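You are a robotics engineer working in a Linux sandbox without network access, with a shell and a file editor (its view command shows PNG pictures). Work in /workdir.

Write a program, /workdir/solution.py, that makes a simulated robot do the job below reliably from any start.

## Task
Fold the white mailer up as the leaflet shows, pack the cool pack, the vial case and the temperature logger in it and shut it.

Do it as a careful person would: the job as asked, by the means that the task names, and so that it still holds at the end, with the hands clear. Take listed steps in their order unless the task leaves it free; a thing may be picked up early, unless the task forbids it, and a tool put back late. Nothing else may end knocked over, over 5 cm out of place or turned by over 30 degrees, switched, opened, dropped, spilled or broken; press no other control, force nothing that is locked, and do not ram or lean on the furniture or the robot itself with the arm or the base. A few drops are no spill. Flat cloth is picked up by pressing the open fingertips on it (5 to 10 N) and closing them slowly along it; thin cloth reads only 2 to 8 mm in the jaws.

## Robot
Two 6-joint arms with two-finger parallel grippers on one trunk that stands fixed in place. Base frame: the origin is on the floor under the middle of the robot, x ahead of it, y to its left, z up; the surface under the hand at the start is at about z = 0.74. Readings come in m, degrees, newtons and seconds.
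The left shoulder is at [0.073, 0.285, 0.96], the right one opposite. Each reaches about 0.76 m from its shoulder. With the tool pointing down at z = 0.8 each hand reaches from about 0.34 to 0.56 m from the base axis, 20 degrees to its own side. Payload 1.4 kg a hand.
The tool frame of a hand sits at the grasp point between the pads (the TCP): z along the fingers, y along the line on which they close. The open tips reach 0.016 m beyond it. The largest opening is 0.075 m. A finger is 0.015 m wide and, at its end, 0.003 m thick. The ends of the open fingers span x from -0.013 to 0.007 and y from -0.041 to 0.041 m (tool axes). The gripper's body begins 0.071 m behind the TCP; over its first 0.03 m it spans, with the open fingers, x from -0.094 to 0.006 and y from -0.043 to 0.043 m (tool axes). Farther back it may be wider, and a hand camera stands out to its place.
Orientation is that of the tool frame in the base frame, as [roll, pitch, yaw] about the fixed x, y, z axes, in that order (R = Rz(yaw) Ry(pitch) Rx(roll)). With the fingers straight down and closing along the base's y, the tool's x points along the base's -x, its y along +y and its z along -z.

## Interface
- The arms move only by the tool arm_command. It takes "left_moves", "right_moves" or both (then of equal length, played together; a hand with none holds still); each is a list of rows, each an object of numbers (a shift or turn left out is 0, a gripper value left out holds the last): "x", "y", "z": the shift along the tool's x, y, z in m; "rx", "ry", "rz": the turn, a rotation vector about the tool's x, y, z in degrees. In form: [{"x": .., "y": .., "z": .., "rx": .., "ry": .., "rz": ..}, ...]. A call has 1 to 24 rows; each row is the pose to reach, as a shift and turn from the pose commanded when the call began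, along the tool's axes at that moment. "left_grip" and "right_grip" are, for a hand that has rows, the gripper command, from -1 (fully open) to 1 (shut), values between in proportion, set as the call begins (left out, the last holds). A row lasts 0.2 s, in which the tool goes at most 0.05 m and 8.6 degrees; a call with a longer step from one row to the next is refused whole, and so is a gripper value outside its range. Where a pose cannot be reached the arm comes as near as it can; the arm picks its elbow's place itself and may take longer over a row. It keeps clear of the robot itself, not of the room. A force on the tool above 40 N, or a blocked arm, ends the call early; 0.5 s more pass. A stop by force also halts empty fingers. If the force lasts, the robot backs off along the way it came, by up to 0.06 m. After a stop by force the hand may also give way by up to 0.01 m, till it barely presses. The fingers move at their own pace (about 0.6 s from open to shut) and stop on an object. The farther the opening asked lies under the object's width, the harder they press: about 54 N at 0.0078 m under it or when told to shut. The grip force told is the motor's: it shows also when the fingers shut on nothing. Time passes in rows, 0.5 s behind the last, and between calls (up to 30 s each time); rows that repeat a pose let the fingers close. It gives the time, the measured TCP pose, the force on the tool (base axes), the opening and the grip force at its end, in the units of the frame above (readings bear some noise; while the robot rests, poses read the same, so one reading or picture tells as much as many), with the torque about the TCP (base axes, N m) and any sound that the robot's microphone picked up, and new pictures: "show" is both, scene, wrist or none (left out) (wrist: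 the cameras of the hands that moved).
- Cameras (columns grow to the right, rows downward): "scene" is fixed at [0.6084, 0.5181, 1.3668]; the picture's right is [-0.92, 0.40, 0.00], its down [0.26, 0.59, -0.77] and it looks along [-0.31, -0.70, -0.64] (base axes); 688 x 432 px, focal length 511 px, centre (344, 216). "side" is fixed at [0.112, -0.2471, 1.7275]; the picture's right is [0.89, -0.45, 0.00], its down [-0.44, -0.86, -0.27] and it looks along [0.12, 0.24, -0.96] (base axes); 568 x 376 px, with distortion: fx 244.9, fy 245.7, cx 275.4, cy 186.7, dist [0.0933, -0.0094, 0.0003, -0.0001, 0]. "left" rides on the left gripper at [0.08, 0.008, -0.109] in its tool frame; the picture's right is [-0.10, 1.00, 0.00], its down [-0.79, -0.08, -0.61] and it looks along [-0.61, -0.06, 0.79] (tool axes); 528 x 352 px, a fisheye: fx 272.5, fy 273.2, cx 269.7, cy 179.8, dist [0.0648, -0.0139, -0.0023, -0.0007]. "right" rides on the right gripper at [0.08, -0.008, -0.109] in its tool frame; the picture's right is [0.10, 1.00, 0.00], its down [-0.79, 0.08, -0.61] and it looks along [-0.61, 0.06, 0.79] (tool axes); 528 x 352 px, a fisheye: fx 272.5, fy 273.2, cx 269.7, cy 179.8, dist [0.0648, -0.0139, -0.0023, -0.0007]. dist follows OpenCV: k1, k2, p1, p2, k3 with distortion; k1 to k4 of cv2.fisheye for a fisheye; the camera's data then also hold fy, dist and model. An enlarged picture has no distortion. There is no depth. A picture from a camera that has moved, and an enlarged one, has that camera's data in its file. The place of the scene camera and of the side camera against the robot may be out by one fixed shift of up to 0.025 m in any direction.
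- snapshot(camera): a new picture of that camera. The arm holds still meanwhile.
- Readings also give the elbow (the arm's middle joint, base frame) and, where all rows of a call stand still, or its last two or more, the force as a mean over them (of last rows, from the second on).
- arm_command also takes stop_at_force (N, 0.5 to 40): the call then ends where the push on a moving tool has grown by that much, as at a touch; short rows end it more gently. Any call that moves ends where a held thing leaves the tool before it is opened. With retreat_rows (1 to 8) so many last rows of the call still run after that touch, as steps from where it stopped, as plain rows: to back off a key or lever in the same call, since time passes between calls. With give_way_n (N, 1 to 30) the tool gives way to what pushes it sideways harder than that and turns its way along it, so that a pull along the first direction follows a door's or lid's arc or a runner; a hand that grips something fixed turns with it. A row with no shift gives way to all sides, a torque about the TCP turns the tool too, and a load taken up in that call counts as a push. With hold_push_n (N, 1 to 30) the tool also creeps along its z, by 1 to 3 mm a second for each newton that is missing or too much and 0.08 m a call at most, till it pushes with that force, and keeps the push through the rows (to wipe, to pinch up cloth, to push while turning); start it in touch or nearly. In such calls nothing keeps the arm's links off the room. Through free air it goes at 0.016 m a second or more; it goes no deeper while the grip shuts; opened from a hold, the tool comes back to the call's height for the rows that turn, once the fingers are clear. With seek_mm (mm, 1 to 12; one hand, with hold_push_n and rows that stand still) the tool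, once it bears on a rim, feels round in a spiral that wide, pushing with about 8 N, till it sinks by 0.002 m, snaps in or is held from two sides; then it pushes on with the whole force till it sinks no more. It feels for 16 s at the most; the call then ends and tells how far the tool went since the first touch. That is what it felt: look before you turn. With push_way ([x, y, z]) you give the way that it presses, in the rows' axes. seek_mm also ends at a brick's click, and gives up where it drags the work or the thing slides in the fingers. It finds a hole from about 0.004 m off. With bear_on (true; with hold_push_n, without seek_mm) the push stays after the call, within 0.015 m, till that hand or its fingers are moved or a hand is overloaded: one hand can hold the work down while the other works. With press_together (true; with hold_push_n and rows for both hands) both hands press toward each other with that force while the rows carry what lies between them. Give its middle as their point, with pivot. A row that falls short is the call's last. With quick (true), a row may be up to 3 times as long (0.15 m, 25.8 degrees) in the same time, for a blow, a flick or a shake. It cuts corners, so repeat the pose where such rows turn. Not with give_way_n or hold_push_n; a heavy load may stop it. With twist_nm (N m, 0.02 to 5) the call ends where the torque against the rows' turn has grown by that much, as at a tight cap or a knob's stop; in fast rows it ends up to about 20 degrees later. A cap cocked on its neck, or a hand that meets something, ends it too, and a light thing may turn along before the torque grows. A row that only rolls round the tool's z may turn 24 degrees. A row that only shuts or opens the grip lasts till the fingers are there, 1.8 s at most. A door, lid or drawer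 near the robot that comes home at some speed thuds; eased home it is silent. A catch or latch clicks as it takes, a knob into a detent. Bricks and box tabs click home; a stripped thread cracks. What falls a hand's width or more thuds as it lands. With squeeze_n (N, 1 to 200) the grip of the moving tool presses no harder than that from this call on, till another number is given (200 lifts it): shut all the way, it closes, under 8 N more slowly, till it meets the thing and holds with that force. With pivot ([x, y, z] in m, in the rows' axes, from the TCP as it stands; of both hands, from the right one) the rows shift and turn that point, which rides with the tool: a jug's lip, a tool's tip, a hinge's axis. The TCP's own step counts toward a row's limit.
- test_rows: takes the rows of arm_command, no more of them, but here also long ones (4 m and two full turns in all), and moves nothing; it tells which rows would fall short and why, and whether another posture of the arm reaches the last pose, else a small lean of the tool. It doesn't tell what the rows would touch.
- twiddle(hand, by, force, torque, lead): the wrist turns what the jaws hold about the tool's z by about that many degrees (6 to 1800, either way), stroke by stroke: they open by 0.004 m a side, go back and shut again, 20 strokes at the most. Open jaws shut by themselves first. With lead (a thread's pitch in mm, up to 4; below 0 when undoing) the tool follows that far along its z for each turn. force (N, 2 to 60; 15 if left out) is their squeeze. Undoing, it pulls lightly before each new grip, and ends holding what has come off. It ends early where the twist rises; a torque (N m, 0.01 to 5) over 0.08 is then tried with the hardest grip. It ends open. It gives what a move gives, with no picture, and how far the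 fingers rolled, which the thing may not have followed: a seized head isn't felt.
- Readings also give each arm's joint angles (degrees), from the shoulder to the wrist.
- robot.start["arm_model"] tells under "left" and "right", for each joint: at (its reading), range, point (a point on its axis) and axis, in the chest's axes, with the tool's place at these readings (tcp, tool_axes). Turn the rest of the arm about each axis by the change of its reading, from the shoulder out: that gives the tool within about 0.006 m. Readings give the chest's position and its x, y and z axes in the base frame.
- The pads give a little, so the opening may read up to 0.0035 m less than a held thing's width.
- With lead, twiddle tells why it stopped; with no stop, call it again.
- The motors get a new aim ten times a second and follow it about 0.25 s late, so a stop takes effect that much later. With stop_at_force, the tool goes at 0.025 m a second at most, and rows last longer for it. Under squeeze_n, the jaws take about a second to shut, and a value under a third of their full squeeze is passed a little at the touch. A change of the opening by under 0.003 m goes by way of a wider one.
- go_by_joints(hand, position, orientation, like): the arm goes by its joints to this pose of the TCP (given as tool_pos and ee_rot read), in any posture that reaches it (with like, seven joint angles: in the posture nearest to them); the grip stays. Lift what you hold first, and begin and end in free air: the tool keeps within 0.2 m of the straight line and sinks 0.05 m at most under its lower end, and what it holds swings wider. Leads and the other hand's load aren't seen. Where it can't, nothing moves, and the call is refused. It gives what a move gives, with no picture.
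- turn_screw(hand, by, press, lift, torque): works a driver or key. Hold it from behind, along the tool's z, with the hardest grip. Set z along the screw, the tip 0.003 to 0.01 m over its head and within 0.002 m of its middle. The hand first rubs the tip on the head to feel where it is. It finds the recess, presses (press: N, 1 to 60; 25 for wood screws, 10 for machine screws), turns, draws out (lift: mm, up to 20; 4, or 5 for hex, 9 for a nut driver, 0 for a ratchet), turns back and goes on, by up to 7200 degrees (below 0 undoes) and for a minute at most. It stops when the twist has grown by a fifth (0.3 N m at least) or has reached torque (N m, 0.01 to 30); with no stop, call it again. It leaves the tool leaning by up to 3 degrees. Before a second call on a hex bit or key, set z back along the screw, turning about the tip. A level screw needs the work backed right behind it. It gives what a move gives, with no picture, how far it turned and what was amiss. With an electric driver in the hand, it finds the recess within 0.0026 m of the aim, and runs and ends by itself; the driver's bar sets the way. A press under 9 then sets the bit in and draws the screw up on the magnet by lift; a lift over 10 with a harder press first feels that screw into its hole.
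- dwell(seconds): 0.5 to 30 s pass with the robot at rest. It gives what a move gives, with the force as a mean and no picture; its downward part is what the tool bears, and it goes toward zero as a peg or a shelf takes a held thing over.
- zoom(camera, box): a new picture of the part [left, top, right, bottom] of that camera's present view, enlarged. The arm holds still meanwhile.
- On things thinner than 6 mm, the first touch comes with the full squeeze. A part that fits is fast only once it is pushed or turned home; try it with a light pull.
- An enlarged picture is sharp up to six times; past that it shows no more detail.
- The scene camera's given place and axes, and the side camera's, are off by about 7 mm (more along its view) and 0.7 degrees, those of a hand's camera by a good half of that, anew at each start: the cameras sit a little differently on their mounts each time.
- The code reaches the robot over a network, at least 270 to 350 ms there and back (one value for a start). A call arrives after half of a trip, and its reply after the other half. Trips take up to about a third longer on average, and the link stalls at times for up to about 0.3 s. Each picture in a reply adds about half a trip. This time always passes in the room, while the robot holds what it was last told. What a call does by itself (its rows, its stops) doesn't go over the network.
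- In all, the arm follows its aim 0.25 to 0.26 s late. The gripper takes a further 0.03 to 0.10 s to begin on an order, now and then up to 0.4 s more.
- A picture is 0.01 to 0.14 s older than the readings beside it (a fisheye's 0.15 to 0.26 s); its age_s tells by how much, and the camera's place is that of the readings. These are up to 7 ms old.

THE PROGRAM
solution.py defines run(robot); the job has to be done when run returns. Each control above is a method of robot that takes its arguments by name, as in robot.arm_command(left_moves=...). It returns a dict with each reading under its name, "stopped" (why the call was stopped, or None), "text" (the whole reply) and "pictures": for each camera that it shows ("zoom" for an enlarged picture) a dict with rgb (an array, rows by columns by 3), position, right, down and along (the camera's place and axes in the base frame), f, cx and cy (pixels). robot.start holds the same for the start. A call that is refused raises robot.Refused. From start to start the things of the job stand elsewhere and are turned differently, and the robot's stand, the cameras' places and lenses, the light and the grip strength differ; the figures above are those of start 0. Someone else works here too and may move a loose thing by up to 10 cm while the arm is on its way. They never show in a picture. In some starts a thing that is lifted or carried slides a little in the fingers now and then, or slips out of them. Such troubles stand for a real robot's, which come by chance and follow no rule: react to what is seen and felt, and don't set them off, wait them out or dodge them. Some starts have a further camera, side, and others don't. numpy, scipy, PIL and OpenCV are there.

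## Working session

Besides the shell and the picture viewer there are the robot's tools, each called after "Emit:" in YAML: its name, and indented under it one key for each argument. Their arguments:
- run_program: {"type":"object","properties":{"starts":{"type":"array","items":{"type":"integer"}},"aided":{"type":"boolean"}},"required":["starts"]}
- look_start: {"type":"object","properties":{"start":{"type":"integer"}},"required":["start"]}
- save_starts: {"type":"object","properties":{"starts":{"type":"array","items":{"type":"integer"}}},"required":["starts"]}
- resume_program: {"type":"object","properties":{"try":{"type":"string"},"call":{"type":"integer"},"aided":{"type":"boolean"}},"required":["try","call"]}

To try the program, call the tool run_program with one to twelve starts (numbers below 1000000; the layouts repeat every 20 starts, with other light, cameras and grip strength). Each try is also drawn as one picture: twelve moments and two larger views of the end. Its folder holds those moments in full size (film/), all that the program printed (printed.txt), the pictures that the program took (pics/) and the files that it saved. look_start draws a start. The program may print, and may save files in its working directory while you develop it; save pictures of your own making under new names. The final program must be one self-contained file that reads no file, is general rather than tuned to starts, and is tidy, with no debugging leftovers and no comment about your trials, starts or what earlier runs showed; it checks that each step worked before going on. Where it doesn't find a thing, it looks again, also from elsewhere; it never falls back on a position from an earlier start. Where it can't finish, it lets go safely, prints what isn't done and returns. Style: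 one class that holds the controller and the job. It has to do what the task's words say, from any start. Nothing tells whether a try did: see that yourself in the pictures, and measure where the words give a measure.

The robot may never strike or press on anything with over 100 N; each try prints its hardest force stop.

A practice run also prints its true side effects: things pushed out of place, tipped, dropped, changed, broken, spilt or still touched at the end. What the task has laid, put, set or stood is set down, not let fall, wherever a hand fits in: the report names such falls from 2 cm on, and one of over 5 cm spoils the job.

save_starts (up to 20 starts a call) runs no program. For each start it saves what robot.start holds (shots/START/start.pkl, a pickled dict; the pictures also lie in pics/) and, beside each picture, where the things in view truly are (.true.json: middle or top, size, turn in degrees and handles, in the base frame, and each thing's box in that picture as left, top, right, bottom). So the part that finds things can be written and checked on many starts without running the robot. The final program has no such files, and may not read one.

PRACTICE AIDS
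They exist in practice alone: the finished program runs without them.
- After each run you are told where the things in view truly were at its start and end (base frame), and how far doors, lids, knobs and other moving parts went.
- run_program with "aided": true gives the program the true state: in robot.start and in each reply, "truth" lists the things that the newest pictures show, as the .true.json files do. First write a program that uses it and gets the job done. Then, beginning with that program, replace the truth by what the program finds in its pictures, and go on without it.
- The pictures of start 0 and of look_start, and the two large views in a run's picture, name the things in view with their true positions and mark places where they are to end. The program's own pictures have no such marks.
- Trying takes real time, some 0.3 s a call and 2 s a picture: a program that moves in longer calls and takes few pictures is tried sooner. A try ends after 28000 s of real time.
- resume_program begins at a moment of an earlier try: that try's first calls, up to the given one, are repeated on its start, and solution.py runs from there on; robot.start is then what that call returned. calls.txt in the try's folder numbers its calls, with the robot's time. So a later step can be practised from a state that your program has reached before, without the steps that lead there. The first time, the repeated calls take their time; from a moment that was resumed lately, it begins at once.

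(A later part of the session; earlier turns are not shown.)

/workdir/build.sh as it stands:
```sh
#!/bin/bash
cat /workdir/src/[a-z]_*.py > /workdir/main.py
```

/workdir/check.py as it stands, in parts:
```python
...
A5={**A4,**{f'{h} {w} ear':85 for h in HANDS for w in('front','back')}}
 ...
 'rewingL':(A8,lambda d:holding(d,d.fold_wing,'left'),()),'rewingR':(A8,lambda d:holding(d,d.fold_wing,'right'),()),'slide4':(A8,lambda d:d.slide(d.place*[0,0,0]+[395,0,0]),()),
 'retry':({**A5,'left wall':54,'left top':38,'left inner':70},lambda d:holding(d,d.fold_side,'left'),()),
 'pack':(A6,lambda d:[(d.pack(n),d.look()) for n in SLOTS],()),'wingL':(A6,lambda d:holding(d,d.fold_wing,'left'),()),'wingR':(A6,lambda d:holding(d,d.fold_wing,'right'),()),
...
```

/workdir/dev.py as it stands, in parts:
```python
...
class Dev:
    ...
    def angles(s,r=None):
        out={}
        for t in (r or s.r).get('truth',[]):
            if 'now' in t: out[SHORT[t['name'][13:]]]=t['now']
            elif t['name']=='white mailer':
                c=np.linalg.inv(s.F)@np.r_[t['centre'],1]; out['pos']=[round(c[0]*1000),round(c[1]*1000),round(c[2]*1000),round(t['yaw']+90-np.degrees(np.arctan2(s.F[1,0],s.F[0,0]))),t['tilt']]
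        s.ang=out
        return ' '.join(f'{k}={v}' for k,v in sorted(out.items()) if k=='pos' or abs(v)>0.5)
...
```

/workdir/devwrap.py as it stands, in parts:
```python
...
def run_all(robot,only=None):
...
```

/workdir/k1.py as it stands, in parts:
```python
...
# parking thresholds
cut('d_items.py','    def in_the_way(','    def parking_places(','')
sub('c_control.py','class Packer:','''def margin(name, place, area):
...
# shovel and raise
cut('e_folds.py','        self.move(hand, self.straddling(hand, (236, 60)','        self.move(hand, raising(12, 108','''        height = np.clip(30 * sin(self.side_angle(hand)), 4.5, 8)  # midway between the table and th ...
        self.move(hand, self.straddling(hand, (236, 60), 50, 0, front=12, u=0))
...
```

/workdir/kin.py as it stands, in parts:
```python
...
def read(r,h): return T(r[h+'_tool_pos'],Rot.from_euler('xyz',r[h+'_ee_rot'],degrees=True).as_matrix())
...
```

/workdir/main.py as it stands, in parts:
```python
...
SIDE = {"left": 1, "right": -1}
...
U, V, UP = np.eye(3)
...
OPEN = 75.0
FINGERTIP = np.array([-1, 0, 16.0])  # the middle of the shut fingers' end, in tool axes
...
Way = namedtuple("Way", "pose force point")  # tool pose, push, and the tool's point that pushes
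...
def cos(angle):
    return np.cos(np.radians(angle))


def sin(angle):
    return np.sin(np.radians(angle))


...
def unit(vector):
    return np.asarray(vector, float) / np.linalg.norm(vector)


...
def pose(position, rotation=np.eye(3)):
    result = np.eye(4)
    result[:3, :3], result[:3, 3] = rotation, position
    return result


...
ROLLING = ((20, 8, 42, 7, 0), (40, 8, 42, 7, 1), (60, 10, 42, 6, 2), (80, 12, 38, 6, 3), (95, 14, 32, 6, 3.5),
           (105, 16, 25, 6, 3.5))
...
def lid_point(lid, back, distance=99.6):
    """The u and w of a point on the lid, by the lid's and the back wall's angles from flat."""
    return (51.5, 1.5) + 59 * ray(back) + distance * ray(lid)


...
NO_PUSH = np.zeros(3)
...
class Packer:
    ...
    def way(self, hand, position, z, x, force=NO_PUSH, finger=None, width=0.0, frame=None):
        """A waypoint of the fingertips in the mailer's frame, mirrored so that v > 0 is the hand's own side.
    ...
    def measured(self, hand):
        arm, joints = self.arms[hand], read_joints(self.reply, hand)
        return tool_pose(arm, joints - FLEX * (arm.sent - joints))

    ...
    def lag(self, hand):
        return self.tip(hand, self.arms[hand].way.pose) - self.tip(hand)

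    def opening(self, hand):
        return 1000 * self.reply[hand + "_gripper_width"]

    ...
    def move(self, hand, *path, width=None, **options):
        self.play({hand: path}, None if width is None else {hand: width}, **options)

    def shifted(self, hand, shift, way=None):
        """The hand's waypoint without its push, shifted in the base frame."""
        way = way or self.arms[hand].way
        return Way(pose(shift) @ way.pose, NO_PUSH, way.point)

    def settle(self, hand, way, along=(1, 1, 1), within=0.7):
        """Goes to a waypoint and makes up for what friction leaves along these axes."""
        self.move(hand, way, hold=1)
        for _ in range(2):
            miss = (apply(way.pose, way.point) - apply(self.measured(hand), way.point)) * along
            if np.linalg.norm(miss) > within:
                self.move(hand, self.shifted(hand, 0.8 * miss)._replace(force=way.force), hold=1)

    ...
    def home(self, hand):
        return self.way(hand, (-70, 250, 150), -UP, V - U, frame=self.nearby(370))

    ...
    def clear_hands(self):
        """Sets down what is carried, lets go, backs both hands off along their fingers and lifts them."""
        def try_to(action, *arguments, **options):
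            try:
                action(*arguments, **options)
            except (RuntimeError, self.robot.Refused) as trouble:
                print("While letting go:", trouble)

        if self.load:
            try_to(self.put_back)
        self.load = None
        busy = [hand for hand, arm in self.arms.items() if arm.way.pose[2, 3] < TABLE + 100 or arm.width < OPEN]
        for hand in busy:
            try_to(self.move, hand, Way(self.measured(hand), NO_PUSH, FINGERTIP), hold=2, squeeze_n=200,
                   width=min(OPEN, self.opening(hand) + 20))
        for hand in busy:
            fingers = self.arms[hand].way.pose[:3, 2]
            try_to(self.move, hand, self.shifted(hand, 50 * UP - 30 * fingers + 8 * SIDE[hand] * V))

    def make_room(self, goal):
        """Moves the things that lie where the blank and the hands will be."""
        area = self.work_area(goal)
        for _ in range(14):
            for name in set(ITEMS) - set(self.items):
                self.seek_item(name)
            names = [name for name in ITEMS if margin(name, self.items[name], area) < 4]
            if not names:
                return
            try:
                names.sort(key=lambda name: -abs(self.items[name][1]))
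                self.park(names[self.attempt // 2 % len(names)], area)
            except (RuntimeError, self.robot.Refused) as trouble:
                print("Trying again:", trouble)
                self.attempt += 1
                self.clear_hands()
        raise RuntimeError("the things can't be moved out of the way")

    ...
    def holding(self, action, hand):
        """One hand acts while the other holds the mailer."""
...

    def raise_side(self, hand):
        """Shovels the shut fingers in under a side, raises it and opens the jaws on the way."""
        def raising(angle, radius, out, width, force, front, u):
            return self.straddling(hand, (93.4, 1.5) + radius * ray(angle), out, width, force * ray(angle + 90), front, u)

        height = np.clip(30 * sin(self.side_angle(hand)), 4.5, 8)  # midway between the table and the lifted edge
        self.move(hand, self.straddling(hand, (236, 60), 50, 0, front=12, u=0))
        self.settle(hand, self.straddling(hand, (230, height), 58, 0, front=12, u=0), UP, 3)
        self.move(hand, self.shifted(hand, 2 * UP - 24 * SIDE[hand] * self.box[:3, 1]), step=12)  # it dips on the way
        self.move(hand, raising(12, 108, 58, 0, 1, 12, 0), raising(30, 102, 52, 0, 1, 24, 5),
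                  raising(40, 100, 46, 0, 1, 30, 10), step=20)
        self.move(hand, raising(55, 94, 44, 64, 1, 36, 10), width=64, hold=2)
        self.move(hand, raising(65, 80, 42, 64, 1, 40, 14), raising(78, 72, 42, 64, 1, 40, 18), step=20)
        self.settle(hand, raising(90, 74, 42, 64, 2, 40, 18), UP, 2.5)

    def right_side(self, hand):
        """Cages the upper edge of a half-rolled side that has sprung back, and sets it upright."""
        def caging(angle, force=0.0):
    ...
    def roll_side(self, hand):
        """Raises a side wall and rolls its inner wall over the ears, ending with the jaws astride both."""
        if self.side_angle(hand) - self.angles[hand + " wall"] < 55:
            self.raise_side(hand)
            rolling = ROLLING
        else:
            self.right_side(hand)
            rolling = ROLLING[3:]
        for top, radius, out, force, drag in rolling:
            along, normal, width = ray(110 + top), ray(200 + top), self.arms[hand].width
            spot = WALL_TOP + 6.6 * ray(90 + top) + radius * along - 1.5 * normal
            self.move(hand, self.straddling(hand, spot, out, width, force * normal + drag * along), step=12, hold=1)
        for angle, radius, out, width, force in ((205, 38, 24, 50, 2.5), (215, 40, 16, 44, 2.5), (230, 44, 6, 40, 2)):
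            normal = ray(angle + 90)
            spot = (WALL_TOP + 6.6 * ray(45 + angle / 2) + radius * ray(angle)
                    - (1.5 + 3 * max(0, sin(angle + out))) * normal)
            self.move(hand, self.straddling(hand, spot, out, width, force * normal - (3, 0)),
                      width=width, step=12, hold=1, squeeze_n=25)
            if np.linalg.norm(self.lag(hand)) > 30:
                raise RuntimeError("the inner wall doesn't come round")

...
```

```bash
cd /workdir && cut -c1-230 runs/066_start38/log.txt; echo ======; cut -c1-200 runs/067_start50/log.txt
```

```text
state ('065_start38', 299)
300 lock_side:1875 l [-74.6 246.7 150.3] e[-0.6 -2.2  0.3] w75 |  
301 right_wall:1422 r [28.8 70.7 43.4] e[ 0.8 -1.3  2.6] w36 |  
302 right_wall:1423 r [27.8 87.2 42.3] e[-0.2 -1.3  1.4] w2 g14 | Rbe=90 dp[0.5 1.6 0.3]
303 right_wall:1424 r [23.5 85.  38. ] e[ 2.2 -3.5  1.8] F[ 0. -0. -7.] w2 g14 | B=91 dp[1.2 1.6 0.4]
304 right_wall:1425 r [26.1 88.7 39.3] e[2.6 0.2 1.3] w2 g14 |  dp[1.8 1.8 0.8]
305 right_wall:1426 r [23.2 88.5 36.5] e[-0.3  0.  -1.5] w36 |  dp[1.5 1.8 0.9]
306 right_wall:1427 r [22.1 71.7 83.5] e[-1.4 -0.3 -4.4] w36 |  dp[1.5 1.8 0.9]
307 look:1066 l [-44.7 113.3 150.8] e[1.1 0.2 1.6] w75 r [-43.6 114.4 148.9] e[-1.5 -0.2 -0.3] w75 |  dp[1.4 1.8 0.5]
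  look [397.7 -48.   -0.3] err [-0.6 -0.9  0.1] sh 0.74 1s F=89 B=91 Lfe=90 Lbe=90 Lo=90 Lt=88/76 Li=98/103 Rfe=85 Rbe=88 Rw=14 Ri=11
== 307 look t=737.0 real=33
308 holding:1460 l [-70.7 247.5 150.9] e[ 0.7 -2.1  0.9] |  
309 hold_side:1436 r [  0.5  71.4 108.3] e[-2.5  1.4  0.5] w40 | Rbe=89 
310 hold_side:1437 r [ 4.1 68.5 17.6] e[ 1.1 -1.5  2.8] w40 | Rw=11 B=89 dp[ 4.4 -1.4  3.3]
311 hold_side:1438 r [ 2.1 87.6 15.7] e[-0.9 -0.9  0.9] w2 g30 | Rfe=88 dp[5.8 3.1 2.6]
312 hold_side:1439 r [ 3.3 86.  13.9] e[ 0.3 -2.5 -0.9] F[  0.  -0. -14.] w2 g31 | F=90 dp[5.8 3.1 2.6]
313 fold_side:1672 l [19.8 70.  26.9] e[ 1.8 -0.   3. ] w40 |  dp[5.5 3.3 2.1]
314 fold_side:1676 l [17.3 88.9 21.3] e[-0.7  3.1 -2.6] w12 g22 |  dp[5.8 2.9 2.1]
315 fold_side:1680 l [16.2 87.9 22.6] e[-1.8  2.6 -0.3] w9 g31 |  dp[5.8 2.9 2.1]
316 let_go:1452 r [ 2.5 88.  14.9] e[-0.5 -0.5  0.1] w2 g30 |  dp[6.2 2.7 1.8]
317 let_go:1454 r [ 2.2 87.4 14.9] e[-0.8 -1.1  0.1] w40 | Rfe=86 dp[5.8 2.9 1.4]
318 retire:1471 r [-69.3 247.9 148.9] e[-0.7 -2.5 -1.1] w40 |  dp[4.8 2.7 1. ]
319 latch:1688 l [19.2 74.4 25.5] e[  1.2 -10.4   2.7] F[ 0.  0. -4.] w9 g32 | Li=103 Lt=78 dp[ 5.7 -8.3 -0.2] z(3, 2)
320 latch:1688 l [22.3 58.2 28.7] e[  4.3 -26.1   6. ] F[ 0.  0. -6.] w10 g36 | Li=101 Lt=79 dp[  8.3 -22.6  -1.2] z(5, 3)
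321 latch:1688 l [22.9 51.8 18.9] e[  4.9 -32.1  -3.7] F[ 0.  0. -9.] w16 g17 |  dp[  9.3 -32.6  -0.3] heard: click
322 latch:1690 l [15.8 83.9 19.8] e[-2.2 -1.4 -3.1] w9 g11 |  dp[ 0.4 -1.8 -0.6]
323 latch:1694 l [16.  84.9 19.6] e[-2.  -0.4 -3.3] w35 | Li=100 dp[ 0.4 -1.8 -0.6]
324 retire:1471 l [-72.1 249.  149.9] e[-0.7 -0.6 -0.1] w35 |  dp[ 0.1 -1.8 -0.7]
325 look:1066 l [-43.7 114.6 147.4] e[ 0.8  0.9 -1.8] w75 r [-43.  115.7 148.5] e[ 0.3  1.6 -0.8] w75 |  dp[-0.2 -1.6 -1.1]
  look [398.  -50.   -1.1] err [ 0.5 -0.4  0.3] sh 0.75 2s F=90 B=88 Lfe=90 Lbe=90 Lo=90 Lt=86/79 Li=94/100 Rfe=85 Rbe=89 Rw=12 Ri=11 amiss ['Lfe']
== 325 look t=777.9 real=117
326 holding:1460 r [-65.2 249.3 149.2] e[ 0.  -2.  -0.8] |  
327 hold_side:1436 l [-11.2  71.6 108.9] e[-1.2  1.6  0.9] w40 |  
328 hold_side:1437 l [-9.4 68.9 44.4] e[ 0.6 -1.1  3.4] w40 |  
329 hold_side:1438 l [-9.2 84.3 43. ] e[ 0.8 -0.9  2. ] w9 g39 | Li=101 
330 hold_side:1439 l [-9.2 82.8 41.7] e[ 0.8 -2.4  0.7] F[  0.   0. -14.] w9 g39 |  
331 raise_side:1625 (l e[ 1.  -3.2  1.2] f[ 0.2  0.3 13.9]) r [  0.9 236.7  61.5] e[ 0.9 -0.2  0.7] |  
332 raise_side:1626 r [ -1.2 229.8   8. ] e[-1.2 -1.3  1.3] |  
333 raise_side:1627 r [ -1.  209.1   5.3] e[-1.   2.  -3.4] |  
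334 raise_side:1628 r [ 10.8 172.5  66. ] e[ 0.8  0.3 -1.8] F[-0.  -0.6  0.8] | Ri=24 Rt=10 Ro=27 
335 raise_side:1630 r [ 12.3 150.2  82. ] e[2.3 0.4 0.9] F[ 0.  -0.8  0.6] w63 | Ri=22 Ro=46 
336 raise_side:1631 r [ 25.9 124.2  76.3] e[ 7.9 13.2  1.6] F[-0.  -1.   0.2] w63 | Rt=-2 Ri=6 Ro=68 Rfe=88 Rw=12 dp[1.8 0.3 1.3]
337 raise_side:1632 (l e[1.4 5.3 0.3] f[-0.6  2.4 15.6]) r [ 29.9 116.8  75.4] e[11.9 20.8 -2.9] F[-0. -2.  0.] w63 | Rt=-0 Ri=9 Ro=66 Rw=15 dp[3.8 7.9 1.9]
338 raise_side:1632 r [ 30.4 116.5  75.7] e[12.4 20.6 -5. ] F[-0. -2.  0.] w63 | Lt=80 Li=100 dp[4.2 8.6 2.2]
339 raise_side:1632 r [ 29.8 115.8  77.2] e[11.8 19.8 -5.7] F[-0. -2.  0.] w63 |  dp[3.8 8.6 1.9]
340 roll_side:1658 (l e[ 1.4 12.   0.4] f[-0.6  2.8 16. ]) r [ 26.2 109.9  69.1] e[ 8.2 20.1 -7.6] F[-0.  -5.4 -4.5] w63 | Ri=10 Rw=18 dp[ 2.9 15.3  1.3]
341 roll_side:1658 r [ 25.8 108.9  65.4] e[ 7.8 23.3 -8.3] F[-0.  -4.4 -5.6] w63 | Rt=1 Ri=11 Ro=65 dp[ 2.9 15.6  1.3]
342 roll_side:1658 (l e[ 1.8 15.1  0.3] f[-1.   3.5 15.8]) r [ 26.8 105.9  62.4] e[ 8.8 25.2 -7.5] F[-0.  -3.  -5.6] w63 | Lt=81 Li=99 Ri=13 Rw=20 dp[ 3.6 18.6  1.6]
343 roll_side:1658 (l e[ 2.6 18.7  0.2] f[ 0.1  3.7 16.1]) r [ 30.2 103.5  61.7] e[12.2 26.3 -2.4] F[ 0.  -1.9 -6.4] w63 | Rt=4 Ri=18 Ro=61 dp[ 5.3 22.6  2.2]
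344 roll_side:1658 (l e[ 1.4 21.9 -0.4] f[ 1.3  4.6 15.3]) r [ 14.4 107.3  35.3] e[ -3.6  31.8 -23.3] F[-0.  -0.6 -6.9] w63 | Ro=62 Ri=15 dp[ 3.  24.9  1.3]
345 roll_side:1658 r [ 10.6 109.7  26. ] e[ -7.4  35.  -28.3] F[ 0.   0.6 -6.9] w63 | Rt=-4 Ro=73 Ri=0 dp[ 3.  25.3  1.3]
346 roll_side:1663 r [ 3.5 76.3 29.3] e[-14.5  21.9 -23.6] F[ 0.  -1.9 -2.3] w50 | Lt=83 Li=97 Ro=90 Rfe=90 Rt=4 dp[ 2.  25.6  0.7]
  clear_hands the inner wall doesn't come round
347 try_to:1304 l [-17.5 124.4  31.9] e[-8.9 11.8 -9. ] w30 (r e[-17.9   8.9 -19.1] f[-0.5 -1.6  0.6]) | Lt=82 Ro=86 Rt=1 dp[-2.3 39.7 -1.5] z(5, 3)
348 try_to:1304 r [ 0.2 90.1 23.7] e[ 0.7  3.6 -0.9] w70 | Ro=89 Rt=-1 Ri=-3 dp[-1.8 43.5 -1.1] z(6, 3)
349 try_to:1304 l [-26.6 134.7 109.4] e[-3.  16.4 -7.5] w30 | Rt=0 Ri=-0 dp[-16.1  70.2  -0.5] z(43, 24)
350 try_to:1304 r [-19.5 102.7  94.4] e[-1.7 -0.4 -3. ] w70 | Ro=51 Rfe=86 dp[-72.2  64.4   8.4] z(52, 86)
351 look:1066 l [-47.2 113.3 146.8] e[-1.2  0.3 -2.4] w75 r [-42.3 114.3 148.2] e[-0.6 -0.4 -1. ] w75 | Ro=50 B=86 dp[-85.4  64.4   7.8] z(52, 86)
  look [371.9 -19.9   7.8] err [ 59.2 -34.3   1.2] sh 0.19 27s F=85/90 B=110/86 lid=6/-1? tuck=24/0? Lfe=90 Lbe=90 Lw=-22/0? Lo=45/90 Lt=86/81 Li=94/98 Rfe=92/86 Rbe=60/89? Rw=-9/20? Ro=44/50 Rt=87/1 Ri=-5/-0 amiss ['F', 'B', 'lid
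352 look:1066 l [-73.   91.3 169.8] e[ 1.2  0.4 -1.7] w75 r [-69.6  93.  170.8] e[ 1.  -0.6 -0.6] w75 |  dp[-73.5  65.7   7.7] z(52, 86)
  look [372.7 -22.3   7.9] err [ 48.2 -38.    1.3] sh 0.15 62s F=85/90 B=114/86? tuck=40/0? Lfe=90 Lbe=90 Lw=-17/0? Lo=45/90 Lt=86/81 Li=94/98 Rfe=100/86 Rbe=-32/89 Rw=-8/20? Ro=67/50 Rt=83/1 Ri=-8/-0 amiss ['base', 'F', 'B', 'lid
353 look:1066 l [-28.5 152.7 188.2] e[-0.2 -1.   0.6] w75 r [-23.2 153.9 186.6] e[-0.9 -0.8 -1.1] w75 | Lw=1 dp[-73.5  65.7   7.7] z(52, 86)
  look [369.3   7.    6.7] err [44.8 -8.7  0.1] sh 0.13 122s F=86/90 B=118/86? tuck=21/0? Lfe=90 Lbe=90 Lw=-19/1 Lo=54/90 Lt=86/81 Li=94/98 Rfe=86 Rbe=55/89? Rw=-11/20? Ro=44/50 Rt=86/1 Ri=-6/-0 amiss ['base', 'F', 'B', 'lid', 'tu
Traceback (most recent call last):
  File "/workdir/devwrap.py", line 125, in guarded
    try: f()
         ~^^
  File "/workdir/devwrap.py", line 143, in job
    step(); d.mark(step.__name__); d.save()
    ~~~~^^
  File "/workdir/main.py", line 1885, in lock_sides
    self.achieve(f"a locked {hand} side", lambda: self.is_locked(hand), expected, self.station(),
    ~~~~~~~~~~~~^^^^^^^^^^^^^^^^^^^^^^^^^^^^^^^^^^^^^^^^^^^^^^^^^^^^^^^^^^^^^^^^^^^^^^^^^^^^^^^^^
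  File "/workdir/main.py", line 1810, in achieve
    self.look(expected)
    ~~~~~~~~~^^^^^^^^^^
  File "/workdir/devwrap.py", line 112, in look
    r=super().look(*a,**k); s.mark('look'); return r
  File "/workdir/main.py", line 1079, in look
    raise RuntimeError("the mailer's shape can't be made out")
RuntimeError: the mailer's shape can't be made out

== 353 end t=887.7 real=499
======
state ('065_start50', 474)
== 474 lock_sides t=1111.9 real=0
== 474 end t=1111.9 real=0
== 474 pack_all t=1111.9 real=0
== 474 end t=1111.9 real=0
== 474 turn_flaps t=1111.9 real=0
== 474 end t=1111.9 real=0
475 slide:1361 l [-19.9  88.9  99.7] e[ 0.1 -1.1  2.7] w24 r [-19.   89.2  99.6] e[ 1.  -0.8  2.6] w23 |  
476 slide:1362 l [-19.8  89.1  72.8] e[ 0.2 -0.9  2.4] w24 r [-20.6  89.3  71.2] e[-0.6 -0.7  0.8] w23 |  
477 slide:1363 l [-20.5  89.2  62.3] e[-0.5 -0.8  0.3] F[ 0.  0. -7.] w24 g3 r [-19.2  88.9  63.8] e[ 0.8 -1.1  1.8] F[ 0. -0. -7.] w24 g3 |  
478 slide:1371 l [-19.2  97.6  62.7] e[-0.8 -1.1  0.7] F[-0.5  3.5 -7. ] w25 g4 r [14.4 78.7 63.9] e[ 8.2 -0.9  1.9] F[ 3.3 -1.2 -7. ] w24 g3 | Rt=84 Ri=96 dp[18.4  9.8 10.8]
479 slide:1375 l [-22.3 105.  106.8] e[-1.9 -0.9 -2.4] w24 r [ 14.1  87.  107.8] e[-1.6  0.  -2.6] w24 |  dp[18.4 10.1 10.8]
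480 look:1066 l [-44.  114.4 147.7] e[-0.1  0.5 -1.5] w75 r [-42.2 112.8 147.8] e[ 1.7 -1.1 -1.4] w75 |  dp[ 2.9 -0.6  3.3]
  look [397.8   0.6   3.3] err [-0.1  1.2  0. ] sh 0.53 3s F=89 B=91 lid=11 tuck=74 Lfe=90 Lbe=90 Lw=86 Lo=90 Lt=86/95 Li=94/84 Rfe=90 Rbe=90 Rw=86 Ro=88 Rt=86 Ri=94 amiss ['lid', 'Lo', 'Lt', 'Rbe', '
== 480 look t=1126.0 real=18
481 hold_top:1446 l [-20.5 129.8 110.6] e[-0.5 -0.2  0.6] w24 |  
482 bear:1398 l [-19.4  90.1  83.1] e[0.6 0.1 3.1] w24 | lid=10 
483 bear:1399 l [-20.4  89.9  73.3] e[-0.4 -0.1  1.3] w24 |  
484 bear:1399 l [-20.6  89.9  72.2] e[-0.9 -0.2  1.3] w24 |  
485 bear:1400 l [-18.4  89.3  65.2] e[ 1.6 -0.7  3.2] w24 |  
486 bear:1401 l [-19.6  88.4  63.9] e[ 0.4 -1.6  1.9] F[  0.   -1.5 -20. ] w25 g6 |  
487 shut_lid:1777 (l e[ 0.8 -1.7  1.9] f[-0.9  0.7 19.1]) r [ -4.5  13.3 198.2] e[-1.3  3.3  0.5] w50 |  
488 shut_lid:1784 r [ -7.8  -5.6 178.1] e[-1.   2.4  1.9] F[-0.4 -0.   0.2] w50 |  
489 shut_lid:1784 r [ -8.7  -6.  169. ] e[ 0.3  2.  -1.3] F[ 0.3  0.  -1.1] w50 |  
490 shut_lid:1784 r [-12.9  -6.1 158.1] e[ 1.6  1.9 -3.4] F[ 0.4 -0.  -1.6] w50 | tuck=83 lid=12 
491 shut_lid:1784 r [-28.1  -5.7 141.5] e[ 0.9  2.3 -2.5] F[-0.2  0.  -1.5] w50 | tuck=91 lid=20 
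492 shut_lid:1784 r [-30.1  -6.9 131.1] e[6.9 1.1 2.3] F[ 0.5  0.  -1.4] w50 | tuck=100 lid=21 
493 shut_lid:1784 r [-31.1  -6.9 120. ] e[9.3 1.1 4.8] F[ 0.3 -0.  -2.4] w41 | tuck=105 lid=31 
494 shut_lid:1784 r [-35.1  -6.2 108. ] e[4.3 1.8 4.9] F[-0.1  0.  -3.9] w41 | tuck=106 Lw=88 lid=40 
495 shut_lid:1784 r [-41.7  -5.3  92. ] e[-4.1  2.7 -3. ] F[-0.1 -0.  -5.3] w41 | lid=54 Rw=88 
496 shut_lid:1784 r [-41.3  -5.4  90. ] e[-3.8  2.6 -0.3] F[ 0.6  0.  -4.7] w41 g2 | tuck=108 lid=56 
497 shut_lid:1784 r [-40.1  -5.   78.8] e[-0.7  3.  -5.3] F[ 1.4 -0.  -4.5] w41 g3 | tuck=115 lid=62 
498 shut_lid:1784 r [-41.5  -4.7  72.5] e[-0.7  3.3 -5.1] F[ 1.8  0.  -3.1] w41 | lid=66 
499 shut_lid:1784 r [-42.2  -4.8  66.6] e[-0.2  3.2 -3. ] F[ 2.2  0.  -1.6] w41 | lid=69 
500 shut_lid:1792 r [-7.8 -7.5 82. ] e[-0.6  0.5 -1.8] F[-1.5  0.  -4.3] w47 | tuck=102 lid=72 
501 shut_lid:1792 r [-8.2 -7.5 76.4] e[ 0.4  0.5 -2.4] F[-1.1 -0.  -4.4] w56 | tuck=99 lid=78 
502 shut_lid:1792 r [-8.3 -6.8 70.4] e[ 1.4  1.2 -3.2] F[-0.8  0.  -4.9] w64 | Lw=89 tuck=95 lid=84 
503 shut_lid:1792 r [-6.6 -7.5 62.7] e[ 4.1  0.5 -1.2] F[-0.  0. -7.] w71 | tuck=88 lid=91 
504 shut_lid:1792 r [-7.4 -6.3 61.8] e[ 3.2  1.7 -2.1] F[ -0.  -0. -12.] w72 |  
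505 retire:1471 r [-82.2 243.7 149. ] e[ 1.9 -1.9 -1. ] w72 |  
506 retire:1471 l [-53.5 252.5 148.9] e[ 2.2 -1.1 -1.1] w24 |  
507 look:1066 l [-34.8 117.6 148.3] e[ 2.5  1.4 -1. ] w75 r [-50.1 111.4 148. ] e[ 0.2  0.2 -1.2] w75 |  
508 look:1066 l [-63.8  94.1 171.4] e[ 3.2 -2.1  0. ] w75 r [-75.8  86.  171.4] e[ 1.7 -2.  -0. ] w75 |  
509 look:1066 l [-17.7 155.2 187.3] e[-1.2 -0.2 -0.4] w75 r [-34.2 151.9 187.9] e[-0.2 -0.6  0.2] w75 |  
  look [398.2  -1.    3.2] err [ 0.4 -0.4 -0. ] sh 0.53 60s F=89 B=91 lid=91 tuck=86 Lfe=90 Lbe=90 Lw=86/89 Lo=89 Lt=86/95 Li=94/84 Rfe=90 Rbe=90 Rw=76/89 Ro=100/90 Rt=86 Ri=94 amiss ['B', 'Lfe', 'Lo'
== 509 look t=1182.4 real=152
== 509 shut t=1182.4 real=152
== 509 end t=1182.4 real=152
== 509 end t=1182.4 real=152
```

View /workdir/runs/066_start38/film.png

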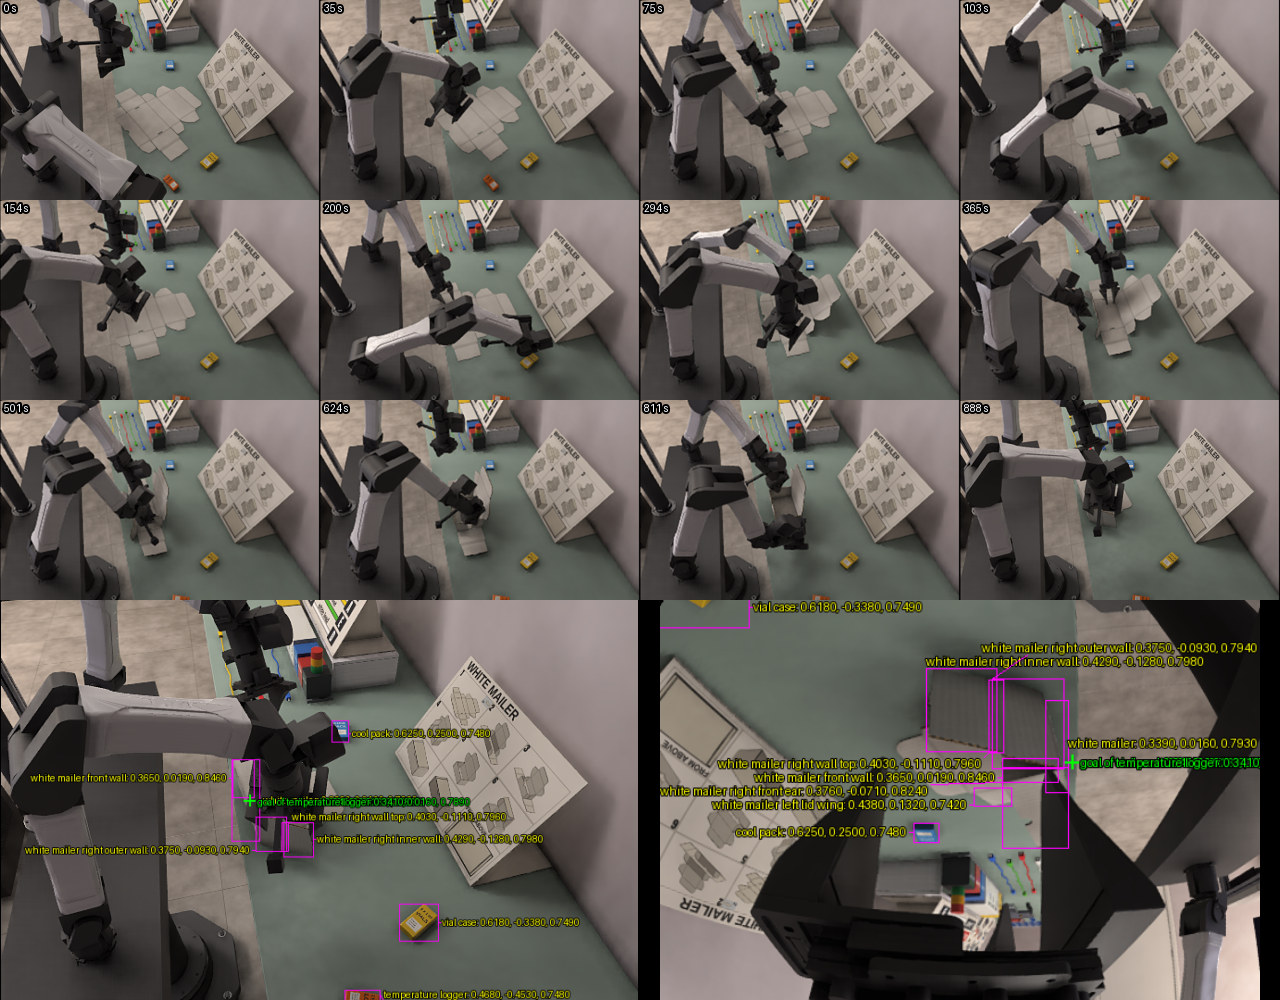

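```bash
cd /workdir && cat > /tmp/rs.py <<'EOF'
import glob,re,sys,numpy as np
for f in sorted(glob.glob(sys.argv[1]+'/log.txt')):
    L=open(f).read().split('\n'); tr={}; out=[]; cur=None; look=''
    for l in L:
        if l.startswith('  look'): look=l
        if '|' in l:
            for k,v in re.findall(r'(\w+)=(-?\d+)',l.split('|')[1]): tr[k]=int(v)
        m=re.match(r'\d+ (\w+):\d+ (?:\(.*?\) )?([lr]) \[([^\]]*)\] e\[([^\]]*)\]',l)
        if not m: continue
        e=np.array(m[4].split(),float)
        if m[1]=='raise_side':
            if cur is None or cur['roll']: cur=dict(h=m[2],B=tr.get('B'),w=tr.get(m[2].upper()+'w',0),seen=re.findall(r' (?:B|lid|Rw)=(-?\d+)',look),up=[],roll=[]); out.append(cur)
            cur['up'].append(np.linalg.norm(e[:2]))
        elif m[1] in('fold_side','roll_side') and cur and len(cur['roll'])<9: cur['roll'].append(np.linalg.norm(e))
    print(f.split('/')[1],' | '.join(f"{c['h']} B{c['B']} w{c['w']} {','.join(c['seen']) if c['h']=='r' else ''} up {c['up'][-1]:.0f} roll {max(c['roll'][:6],default=0):.0f} {max(c['roll'][6:],default=0):.0f}" for c in out))
EOF
python3 /tmp/rs.py 'runs/06[3456]*'; grep -h "pry:" runs/065_start1/log.txt | head -5 | cut -c1-170
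```

```text
063_start1 l B84 w0  up 7 roll 10 10 | r B84 w11 83,13 up 6 roll 5 10
063_start13 
063_start14 l B84 w0  up 2 roll 15 11 | r B84 w12 84,12 up 4 roll 11 11
063_start15 l B83 w0  up 4 roll 18 13 | r B83 w11 83,11 up 3 roll 16 13
063_start16 l B87 w0  up 3 roll 12 11
063_start19 l B85 w0  up 3 roll 15 12 | r B85 w11 84,12 up 4 roll 11 11
063_start2 l B83 w0  up 4 roll 12 10 | r B83 w10 82,-3,12 up 2 roll 10 10
063_start25 l B84 w0  up 5 roll 26 18 | r B84 w10 85,10 up 3 roll 27 15
063_start38 l B83 w0  up 4 roll 20 13 | r B83 w14 83,16 up 3 roll 18 16
063_start4 l B83 w0  up 3 roll 13 13 | r B83 w11 82,11 up 3 roll 11 10
063_start7 l B86 w0  up 3 roll 11 11 | r B86 w12 86,-2,12 up 4 roll 11 14
063_start8 l B83 w0  up 7 roll 13 10 | r B83 w11 83,12 up 3 roll 13 13
064_start1 
064_start13 l B86 w0  up 4 roll 20 12 | r B86 w10 85,12 up 4 roll 17 12
064_start14 l B84 w0  up 2 roll 15 11 | r B84 w14 83,14 up 5 roll 12 9
064_start15 l B86 w0  up 4 roll 17 12 | r B86 w10 85,10 up 5 roll 20 14
064_start16 l B86 w0  up 3 roll 20 12 | r B88 w9 86,-4,10 up 4 roll 25 19
064_start21 l B85 w36  up 8 roll 25 41 | l B84 w60  up 6 roll 24 49 | l B85 w74  up 4 roll 24 43 | l B85 w75  up 5 roll 25 41
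064_start23 l B85 w0  up 5 roll 16 13 | r B85 w12 85,11 up 1 roll 18 17
064_start33 l B84 w0  up 3 roll 15 13 | r B84 w10 84,12 up 4 roll 11 13
064_start34 l B83 w0  up 3 roll 20 12 | r B83 w14 83,15 up 3 roll 20 14
064_start36 l B84 w0  up 3 roll 5 10 | r B84 w13 84,-4,14 up 3 roll 19 14
064_start38 l B84 w0  up 5 roll 19 10 | r B84 w14 84,15 up 2 roll 22 18
064_start8 
065_start1 l B85 w0  up 5 roll 10 10 | r B85 w12 84,14 up 3 roll 15 15
065_start21 l B85 w0  up 5 roll 16 11 | r B85 w11 85,11 up 3 roll 14 14
065_start38 l B82 w0  up 3 roll 23 15 | r B82 w13 82,14 up 2 roll 19 18
065_start42 l B88 w0  up 5 roll 16 9 | r B88 w11 87,-3,13 up 3 roll 17 14
065_start44 l B84 w0  up 4 roll 17 11 | r B84 w9 84,10 up 4 roll 17 13
065_start46 l B85 w0  up 5 roll 19 17 | r B85 w10 85,10 up 4 roll 20 14
065_start49 l B85 w0  up 2 roll 22 16 | r B85 w11 85,11 up 4 roll 16 10
065_start50 l B84 w0  up 2 roll 19 15 | r B84 w13 83,14 up 2 roll 14 11
065_start51 l B86 w0  up 2 roll 17 10 | r B86 w12 85,14 up 3 roll 18 17
065_start52 l B85 w0  up 2 roll 22 17 | r B85 w15 84,17 up 3 roll 18 15
065_start57 l B85 w0  up 3 roll 14 11 | r B85 w11 85,12 up 4 roll 15 13
065_start8 l B85 w0  up 6 roll 12 9 | r B85 w10 85,11 up 3 roll 15 14
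066_start38 r B89 w11 88,12 up 23 roll 46 35
56 pry:1480 l [-54.3 250.  150.1] e[-0.9 -0.2  0.1] w75 |  
63 pry:1483 r [167.   92.5   0.7] e[-3.  -0.6 -3.5] F[  0.  -0. -22.] w69 g10 |  dp[-0.1 -1.8 -0.4]
64 pry:1485 r [167.9  53.6   1.5] e[-2.1 -4.  -1.6] F[  0.  -0. -22.] w65 g8 | Rw=32 dp[-0.1 -1.8 -0.4]
65 pry:1488 r [168.2  67.6   7. ] e[-1.8  4.2  1.6] F[ 0. -0. -3.] w75 | Rw=11 dp[-0.1 -1.8 -0.4]
66 pry:1490 r [168.3  62.4  42.9] e[-1.7  0.9 -4.5] w75 |  
```

```bash
cd /workdir && cat > /tmp/e3.py <<'EOF'
import sys; sys.path.insert(0,'/workdir'); from ed import *
f='e_folds.py'
sub(f,'''    def raise_side(self, hand):
''','''    def clear_wing(self, hand):
        """Clamps a wing that juts into the rising side's way, and twists it back into the lid's plane."""
        def clamp(angle, off=0.0):
            along = np.array([-sin(angle), cos(angle), 0])
            z = -unit(along + UP)
            return self.way(hand, crease + 25 * along - off * z, z, along)

        back, wing = self.angles["back"], self.angles[hand + " wing"]
        crease = np.insert(lid_point(back + self.angles["lid"], back, 56), 1, 82.3)
        if wing > 4 and crease[0] - 50 * sin(wing) < 50:
            self.move(hand, clamp(wing, 70), clamp(wing), width=40, hold=1)
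            self.move(hand, clamp(wing), width=0, squeeze_n=30, hold=4)
            self.move(hand, clamp(-26), clamp(0), step=12)
            self.move(hand, clamp(0), width=40, squeeze_n=200, hold=2)
            self.move(hand, clamp(0, 70), self.home(hand))

    def raise_side(self, hand):
''')
sub(f,'''        self.settle(hand, raising(90, 74, 42, 64, 2, 40, 18), UP, 2.5)
''','''        self.settle(hand, raising(90, 74, 42, 64, 2, 40, 18), UP, 2.5)
        if self.lag(hand)[1] < -15:
            raise RuntimeError("the side doesn't come up")
''')
sub(f,'''            self.raise_side(hand)
            rolling = ROLLING
''','''            self.clear_wing(hand)
            self.raise_side(hand)
            rolling = ROLLING
''')
f='d_items.py'
cut(f,'        for hand in busy:\n            try_to(self.move, hand, Way(','    def make_room(','''        for hand in sorted(busy, key=lambda hand: np.linalg.norm(self.arms[hand].way.force)):  # the holding hand last
            try_to(self.move, hand, Way(self.measured(hand), NO_PUSH, FINGERTIP), hold=2, squeeze_n=200,
                   width=min(OPEN, self.opening(hand) + 30))
            fingers = self.arms[hand].way.pose[:3, 2]
            try_to(self.move, hand, self.shifted(hand, 50 * UP - 30 * fingers + 8 * SIDE[hand] * V))

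''')
sub('check.py',''' 'retry':''',''' 'unwing':({**A5,'back':89,'right wing':13,'left wall':90,'left top':90,'left inner':90},lambda d:holding(d,d.clear_wing,'right'),()),
 'retry':''')
EOF
python3 /tmp/e3.py && ./build.sh && python3 check.py unwing "[(395,0,0),(405,-60,4),(385,20,-4),(405,20,4),(385,-65,-4)]"; grep -n "def clear_hands" -A22 main.py
```

```text
unwing joint -7 elbow 43 plat 27 arms 53 behind -112 left -240 table 94 card 26
       joint -7 clear_wing:1630 rJ4 (405, -60, 4)
1300:    def clear_hands(self):
1301-        """Sets down what is carried, lets go, backs both hands off along their fingers and lifts them."""
1302-        def try_to(action, *arguments, **options):
1303-            try:
1304-                action(*arguments, **options)
1305-            except (RuntimeError, self.robot.Refused) as trouble:
1306-                print("While letting go:", trouble)
1307-
1308-        if self.load:
1309-            try_to(self.put_back)
1310-        self.load = None
1311-        busy = [hand for hand, arm in self.arms.items() if arm.way.pose[2, 3] < TABLE + 100 or arm.width < OPEN]
1312-        for hand in sorted(busy, key=lambda hand: np.linalg.norm(self.arms[hand].way.force)):  # the holding hand last
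1313-            try_to(self.move, hand, Way(self.measured(hand), NO_PUSH, FINGERTIP), hold=2, squeeze_n=200,
1314-                   width=min(OPEN, self.opening(hand) + 30))
1315-            fingers = self.arms[hand].way.pose[:3, 2]
1316-            try_to(self.move, hand, self.shifted(hand, 50 * UP - 30 * fingers + 8 * SIDE[hand] * V))
1317-
1318-    def make_room(self, goal):
1319-        """Moves the things that lie where the blank and the hands will be."""
1320-        area = self.work_area(goal)
1321-        for _ in range(14):
1322-            for name in set(ITEMS) - set(self.items):
```

```bash
cd /workdir && cat > /tmp/e4.py <<'EOF'
import sys; sys.path.insert(0,'/workdir'); from ed import *
f='e_folds.py'
sub(f,'''            z = -unit(along + UP)
            return self.way(hand, crease + 25 * along - off * z, z, along)
''','''            z = -unit(0.6 * along + UP)
            return self.way(hand, crease + 30 * along - off * z, z, along)
''')
EOF
python3 /tmp/e4.py && ./build.sh && for p in "(395,0,0)" "(405,-60,4)" "(405,-60,0)" "(405,20,4)" "(385,-65,-4)"; do python3 check.py unwing "[$p]"; done
```

```text
unwing joint 16 elbow 68 plat 31 arms 53 behind -75 left -233 table 94 card 25
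unwing joint 6 elbow 60 plat 38 arms 53 behind -91 left -240 table 94 card 25
unwing joint 10 elbow 68 plat 43 arms 53 behind -74 left -240 table 94 card 25
unwing joint 8 elbow 52 plat 34 arms 53 behind -91 left -240 table 94 card 26
unwing joint 14 elbow 82 plat 31 arms 53 behind -58 left -233 table 94 card 25
```

```bash
cd /workdir && sed -n '323,327p' runs/066_start38/calls.txt | cut -c1-120; wc -l runs/066_start38/calls.txt; cat > solution.py <<'EOF'
import sys; sys.path.insert(0,'/workdir')
from devwrap import *
def run(robot): run_all(robot, 'lock_sides')
EOF
```

```text
323 772.5 s arm_command
324 776.0 s arm_command
325 777.9 s arm_command
326 782.4 s arm_command
327 784.7 s arm_command
353 runs/066_start38/calls.txt
```

Emit:
resume_program:
  try: "066_start38"
  call: 325
  aided: true

```text
start 38: the program ran to its end; ended at 1036 s after 104 calls; force stops 5, the hardest at 40 N; side effects: none; picture: runs/068_start38/film.png
truly, at the start (base frame, m): white mailer middle [0.432, -0.085, 0.741], turned -67.0 degrees; cool pack middle [0.625, 0.25, 0.748], turned -14.0 degrees; white mailer inside top [0.436, -0.083, 0.743], turned -67.0 degrees; vial case middle [0.618, -0.338, 0.749], turned -64.0 degrees; temperature logger middle [0.452, -0.386, 0.748], turned 26.0 degrees; white mailer left front ear middle [0.315, -0.013, 0.741], turned to -0.0 degrees (shut 90.0, open 0.0); white mailer left inner wall middle [0.358, 0.088, 0.741], turned to -0.0 degrees (shut 90.0, open 0.0); white mailer left wall top middle [0.37, 0.058, 0.741], turned to -0.0 degrees (shut 90.0, open 0.0); white mailer left outer wall middle [0.383, 0.028, 0.741], turned to -0.0 degrees (shut 90.0, open 0.0); white mailer left back ear middle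 [0.461, 0.05, 0.741], turned to 0.0 degrees (shut 90.0, open 0.0); white mailer front wall middle [0.358, -0.117, 0.741], turned to 0.0 degrees (shut 90.0, open 0.0); white mailer back wall middle [0.507, -0.053, 0.741], turned to -0.0 degrees (shut 90.0, open 0.0); white mailer left lid wing middle [0.539, 0.074, 0.741], turned to 0.0 degrees (shut 90.0, open 0.0); white mailer right front ear middle [0.404, -0.22, 0.741], turned to -0.0 degrees (shut 90.0, open 0.0); white mailer lid middle [0.58, -0.021, 0.741], turned to -0.0 degrees (shut 90.0, open 0.0); white mailer right outer wall middle [0.481, -0.198, 0.741], turned to -0.0 degrees (shut 90.0, open 0.0)
truly, at the end (base frame, m): white mailer middle [0.429, -0.053, 0.741], turned -91.0 degrees; cool pack middle [0.625, 0.25, 0.748], turned -14.0 degrees; white mailer inside top [0.433, -0.053, 0.743], turned -91.0 degrees; vial case middle [0.618, -0.338, 0.749], turned -64.0 degrees; temperature logger middle [0.468, -0.453, 0.748], turned -113.0 degrees; white mailer left wall top middle [0.431, 0.037, 0.801], turned to 75.8 degrees (shut 90.0, open 0.0); white mailer right lid wing middle [0.483, -0.157, 0.851], turned to -0.1 degrees (shut 90.0, open 0.0); white mailer left lid wing middle [0.486, 0.05, 0.851], turned to 0.1 degrees (shut 90.0, open 0.0); white mailer right front ear middle [0.399, -0.144, 0.77], turned to 86.1 degrees (shut 90.0, open 0.0); white mailer left inner wall middle [0.431, 0.034, 0.773], turned to 103.3 degrees (shut 90.0, open 0.0); white mailer left outer wall middle [0.431, 0.041, 0.771], turned to 89.7 degrees (shut 90.0, open 0.0); white mailer right back ear middle [0.458, -0.144, 0.77], turned to 89.0 degrees (shut 90.0, open 0.0); white mailer tuck flap middle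 [0.486, -0.054, 0.926], turned to 0.1 degrees (shut 90.0, open 0.0); white mailer lid middle [0.484, -0.054, 0.85], turned to 1.2 degrees (shut 90.0, open 0.0); white mailer right outer wall middle [0.427, -0.176, 0.742], turned to 0.1 degrees (shut 90.0, open 0.0); white mailer right wall top middle [0.427, -0.209, 0.742], turned to 0.4 degrees (shut 90.0, open 0.0)
truly, parts that move: white mailer left front ear turns from 90 (shut) to 0 (open) degrees: -0 at the start, -0 to -0 on the way, -0 at the end; white mailer left inner wall turns from 90 (shut) to 0 (open) degrees: -0 at the start, -0 to 103.9 on the way, 103.3 at the end; white mailer left wall top turns from 90 (shut) to 0 (open) degrees: -0 at the start, -0 to 80 on the way, 75.8 at the end; white mailer left outer wall turns from 90 (shut) to 0 (open) degrees: -0 at the start, -0 to 90.4 on the way, 89.7 at the end; white mailer left back ear turns from 90 (shut) to 0 (open) degrees: 0 at the start, 0 to 0 on the way, 0 at the end; white mailer front wall turns from 90 (shut) to 0 (open) degrees: 0 at the start, 0 to 89.9 on the way, 89.7 at the end; white mailer back wall turns from 90 (shut) to 0 (open) degrees: -0 at the start, -0 to 91.3 on the way, 87.7 at the end; white mailer left lid wing turns from 90 (shut) to 0 (open) degrees: 0 at the start, 0 to 0.1 on the way, 0.1 at the end
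Trying again for a locked right side: stopped in row 3 (right hand): the force on the tool passed its limit at 40 N (the readings are from after the stop); the commanded pose is now the measured one
Trying again for a locked right side: stopped in row 3 (right hand): the force on the tool passed its limit at 40 N (the readings are from after the stop); the commanded pose is now the measured one
Trying again for a locked right side: stopped in row 3 (right hand): the force on the tool passed its limit at 40 N (the readings are from after the stop); the commanded pose is now the measured one
Trying again for a locked right side: stopped in row 3 (right hand): the force on the tool passed its limit at 40 N (the readings are from after the stop); the commanded pose is now the measured one
Trying again for a locked right side: stopped in row 3 (right hand): the force on the tool passed its limit at 40 N (the readings are from after the stop); the commanded pose is now the measured one
```

Emit:
resume_program:
  try: "065_start38"
  call: 246
  aided: true

```text
start 38: the program ran to its end; ended at 768 s after 80 calls; force stops 0; side effects: none; picture: runs/069_start38/film.png
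truly, at the start (base frame, m): white mailer middle [0.432, -0.085, 0.741], turned -67.0 degrees; cool pack middle [0.625, 0.25, 0.748], turned -14.0 degrees; white mailer inside top [0.436, -0.083, 0.743], turned -67.0 degrees; vial case middle [0.618, -0.338, 0.749], turned -64.0 degrees; temperature logger middle [0.452, -0.386, 0.748], turned 26.0 degrees; white mailer left front ear middle [0.315, -0.013, 0.741], turned to -0.0 degrees (shut 90.0, open 0.0); white mailer left inner wall middle [0.358, 0.088, 0.741], turned to -0.0 degrees (shut 90.0, open 0.0); white mailer left wall top middle [0.37, 0.058, 0.741], turned to -0.0 degrees (shut 90.0, open 0.0); white mailer left outer wall middle [0.383, 0.028, 0.741], turned to -0.0 degrees (shut 90.0, open 0.0); white mailer left back ear middle [0.461, 0.05, 0.741], turned to 0.0 degrees (shut 90.0, open 0.0); white mailer front wall middle [0.358, -0.117, 0.741], turned to 0.0 degrees (shut 90.0, open 0.0); white mailer back wall middle [0.507, -0.053, 0.741], turned to -0.0 degrees (shut 90.0, open 0.0); white mailer left lid wing middle [0.539, 0.074, 0.741], turned to 0.0 degrees (shut 90.0, open 0.0); white mailer right front ear middle [0.404, -0.22, 0.741], turned to -0.0 degrees (shut 90.0, open 0.0); white mailer lid middle [0.58, -0.021, 0.741], turned to -0.0 degrees (shut 90.0, open 0.0); white mailer right outer wall middle [0.481, -0.198, 0.741], turned to -0.0 degrees (shut 90.0, open 0.0)
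truly, at the end (base frame, m): white mailer middle [0.436, -0.048, 0.741], turned -89.0 degrees; cool pack middle [0.625, 0.25, 0.748], turned -14.0 degrees; white mailer inside top [0.44, -0.048, 0.743], turned -89.0 degrees; vial case middle [0.618, -0.338, 0.749], turned -64.0 degrees; temperature logger middle [0.468, -0.453, 0.748], turned -113.0 degrees; white mailer left wall top middle [0.435, 0.042, 0.801], turned to 79.3 degrees (shut 90.0, open 0.0); white mailer right wall top middle [0.438, -0.138, 0.801], turned to 79.4 degrees (shut 90.0, open 0.0); white mailer right lid wing middle [0.496, -0.15, 0.851], turned to 11.0 degrees (shut 90.0, open 0.0); white mailer left lid wing middle [0.496, 0.056, 0.85], turned to 0.1 degrees (shut 90.0, open 0.0); white mailer left front ear middle [0.405, 0.041, 0.77], turned to 89.4 degrees (shut 90.0, open 0.0); white mailer right front ear middle [0.408, -0.139, 0.77], turned to 89.4 degrees (shut 90.0, open 0.0); white mailer left inner wall middle [0.435, 0.038, 0.773], turned to 99.8 degrees (shut 90.0, open 0.0); white mailer left outer wall middle [0.435, 0.045, 0.771], turned to 89.6 degrees (shut 90.0, open 0.0); white mailer right inner wall middle [0.438, -0.135, 0.773], turned to 99.7 degrees (shut 90.0, open 0.0); white mailer right outer wall middle [0.438, -0.142, 0.771], turned to 89.6 degrees (shut 90.0, open 0.0); white mailer left back ear middle [0.466, 0.042, 0.772], turned to 89.4 degrees (shut 90.0, open 0.0)
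truly, parts that move: white mailer left front ear turns from 90 (shut) to 0 (open) degrees: -0 at the start, -71.2 to 160.2 on the way, 89.4 at the end; white mailer left inner wall turns from 90 (shut) to 0 (open) degrees: -0 at the start, -0.3 to 110.2 on the way, 99.8 at the end; white mailer left wall top turns from 90 (shut) to 0 (open) degrees: -0 at the start, -0 to 91.5 on the way, 79.3 at the end; white mailer left outer wall turns from 90 (shut) to 0 (open) degrees: -0 at the start, -0.2 to 90.5 on the way, 89.6 at the end; white mailer left back ear turns from 90 (shut) to 0 (open) degrees: 0 at the start, -49.7 to 156.6 on the way, 89.4 at the end; white mailer front wall turns from 90 (shut) to 0 (open) degrees: 0 at the start, 0 to 159.2 on the way, 87.7 at the end; white mailer back wall turns from 90 (shut) to 0 (open) degrees: -0 at the start, -0.1 to 154.6 on the way, 84.6 at the end; white mailer left lid wing turns from 90 (shut) to 0 (open) degrees: 0 at the start, 0 to 0.2 on the way, 0.1 at the end
```

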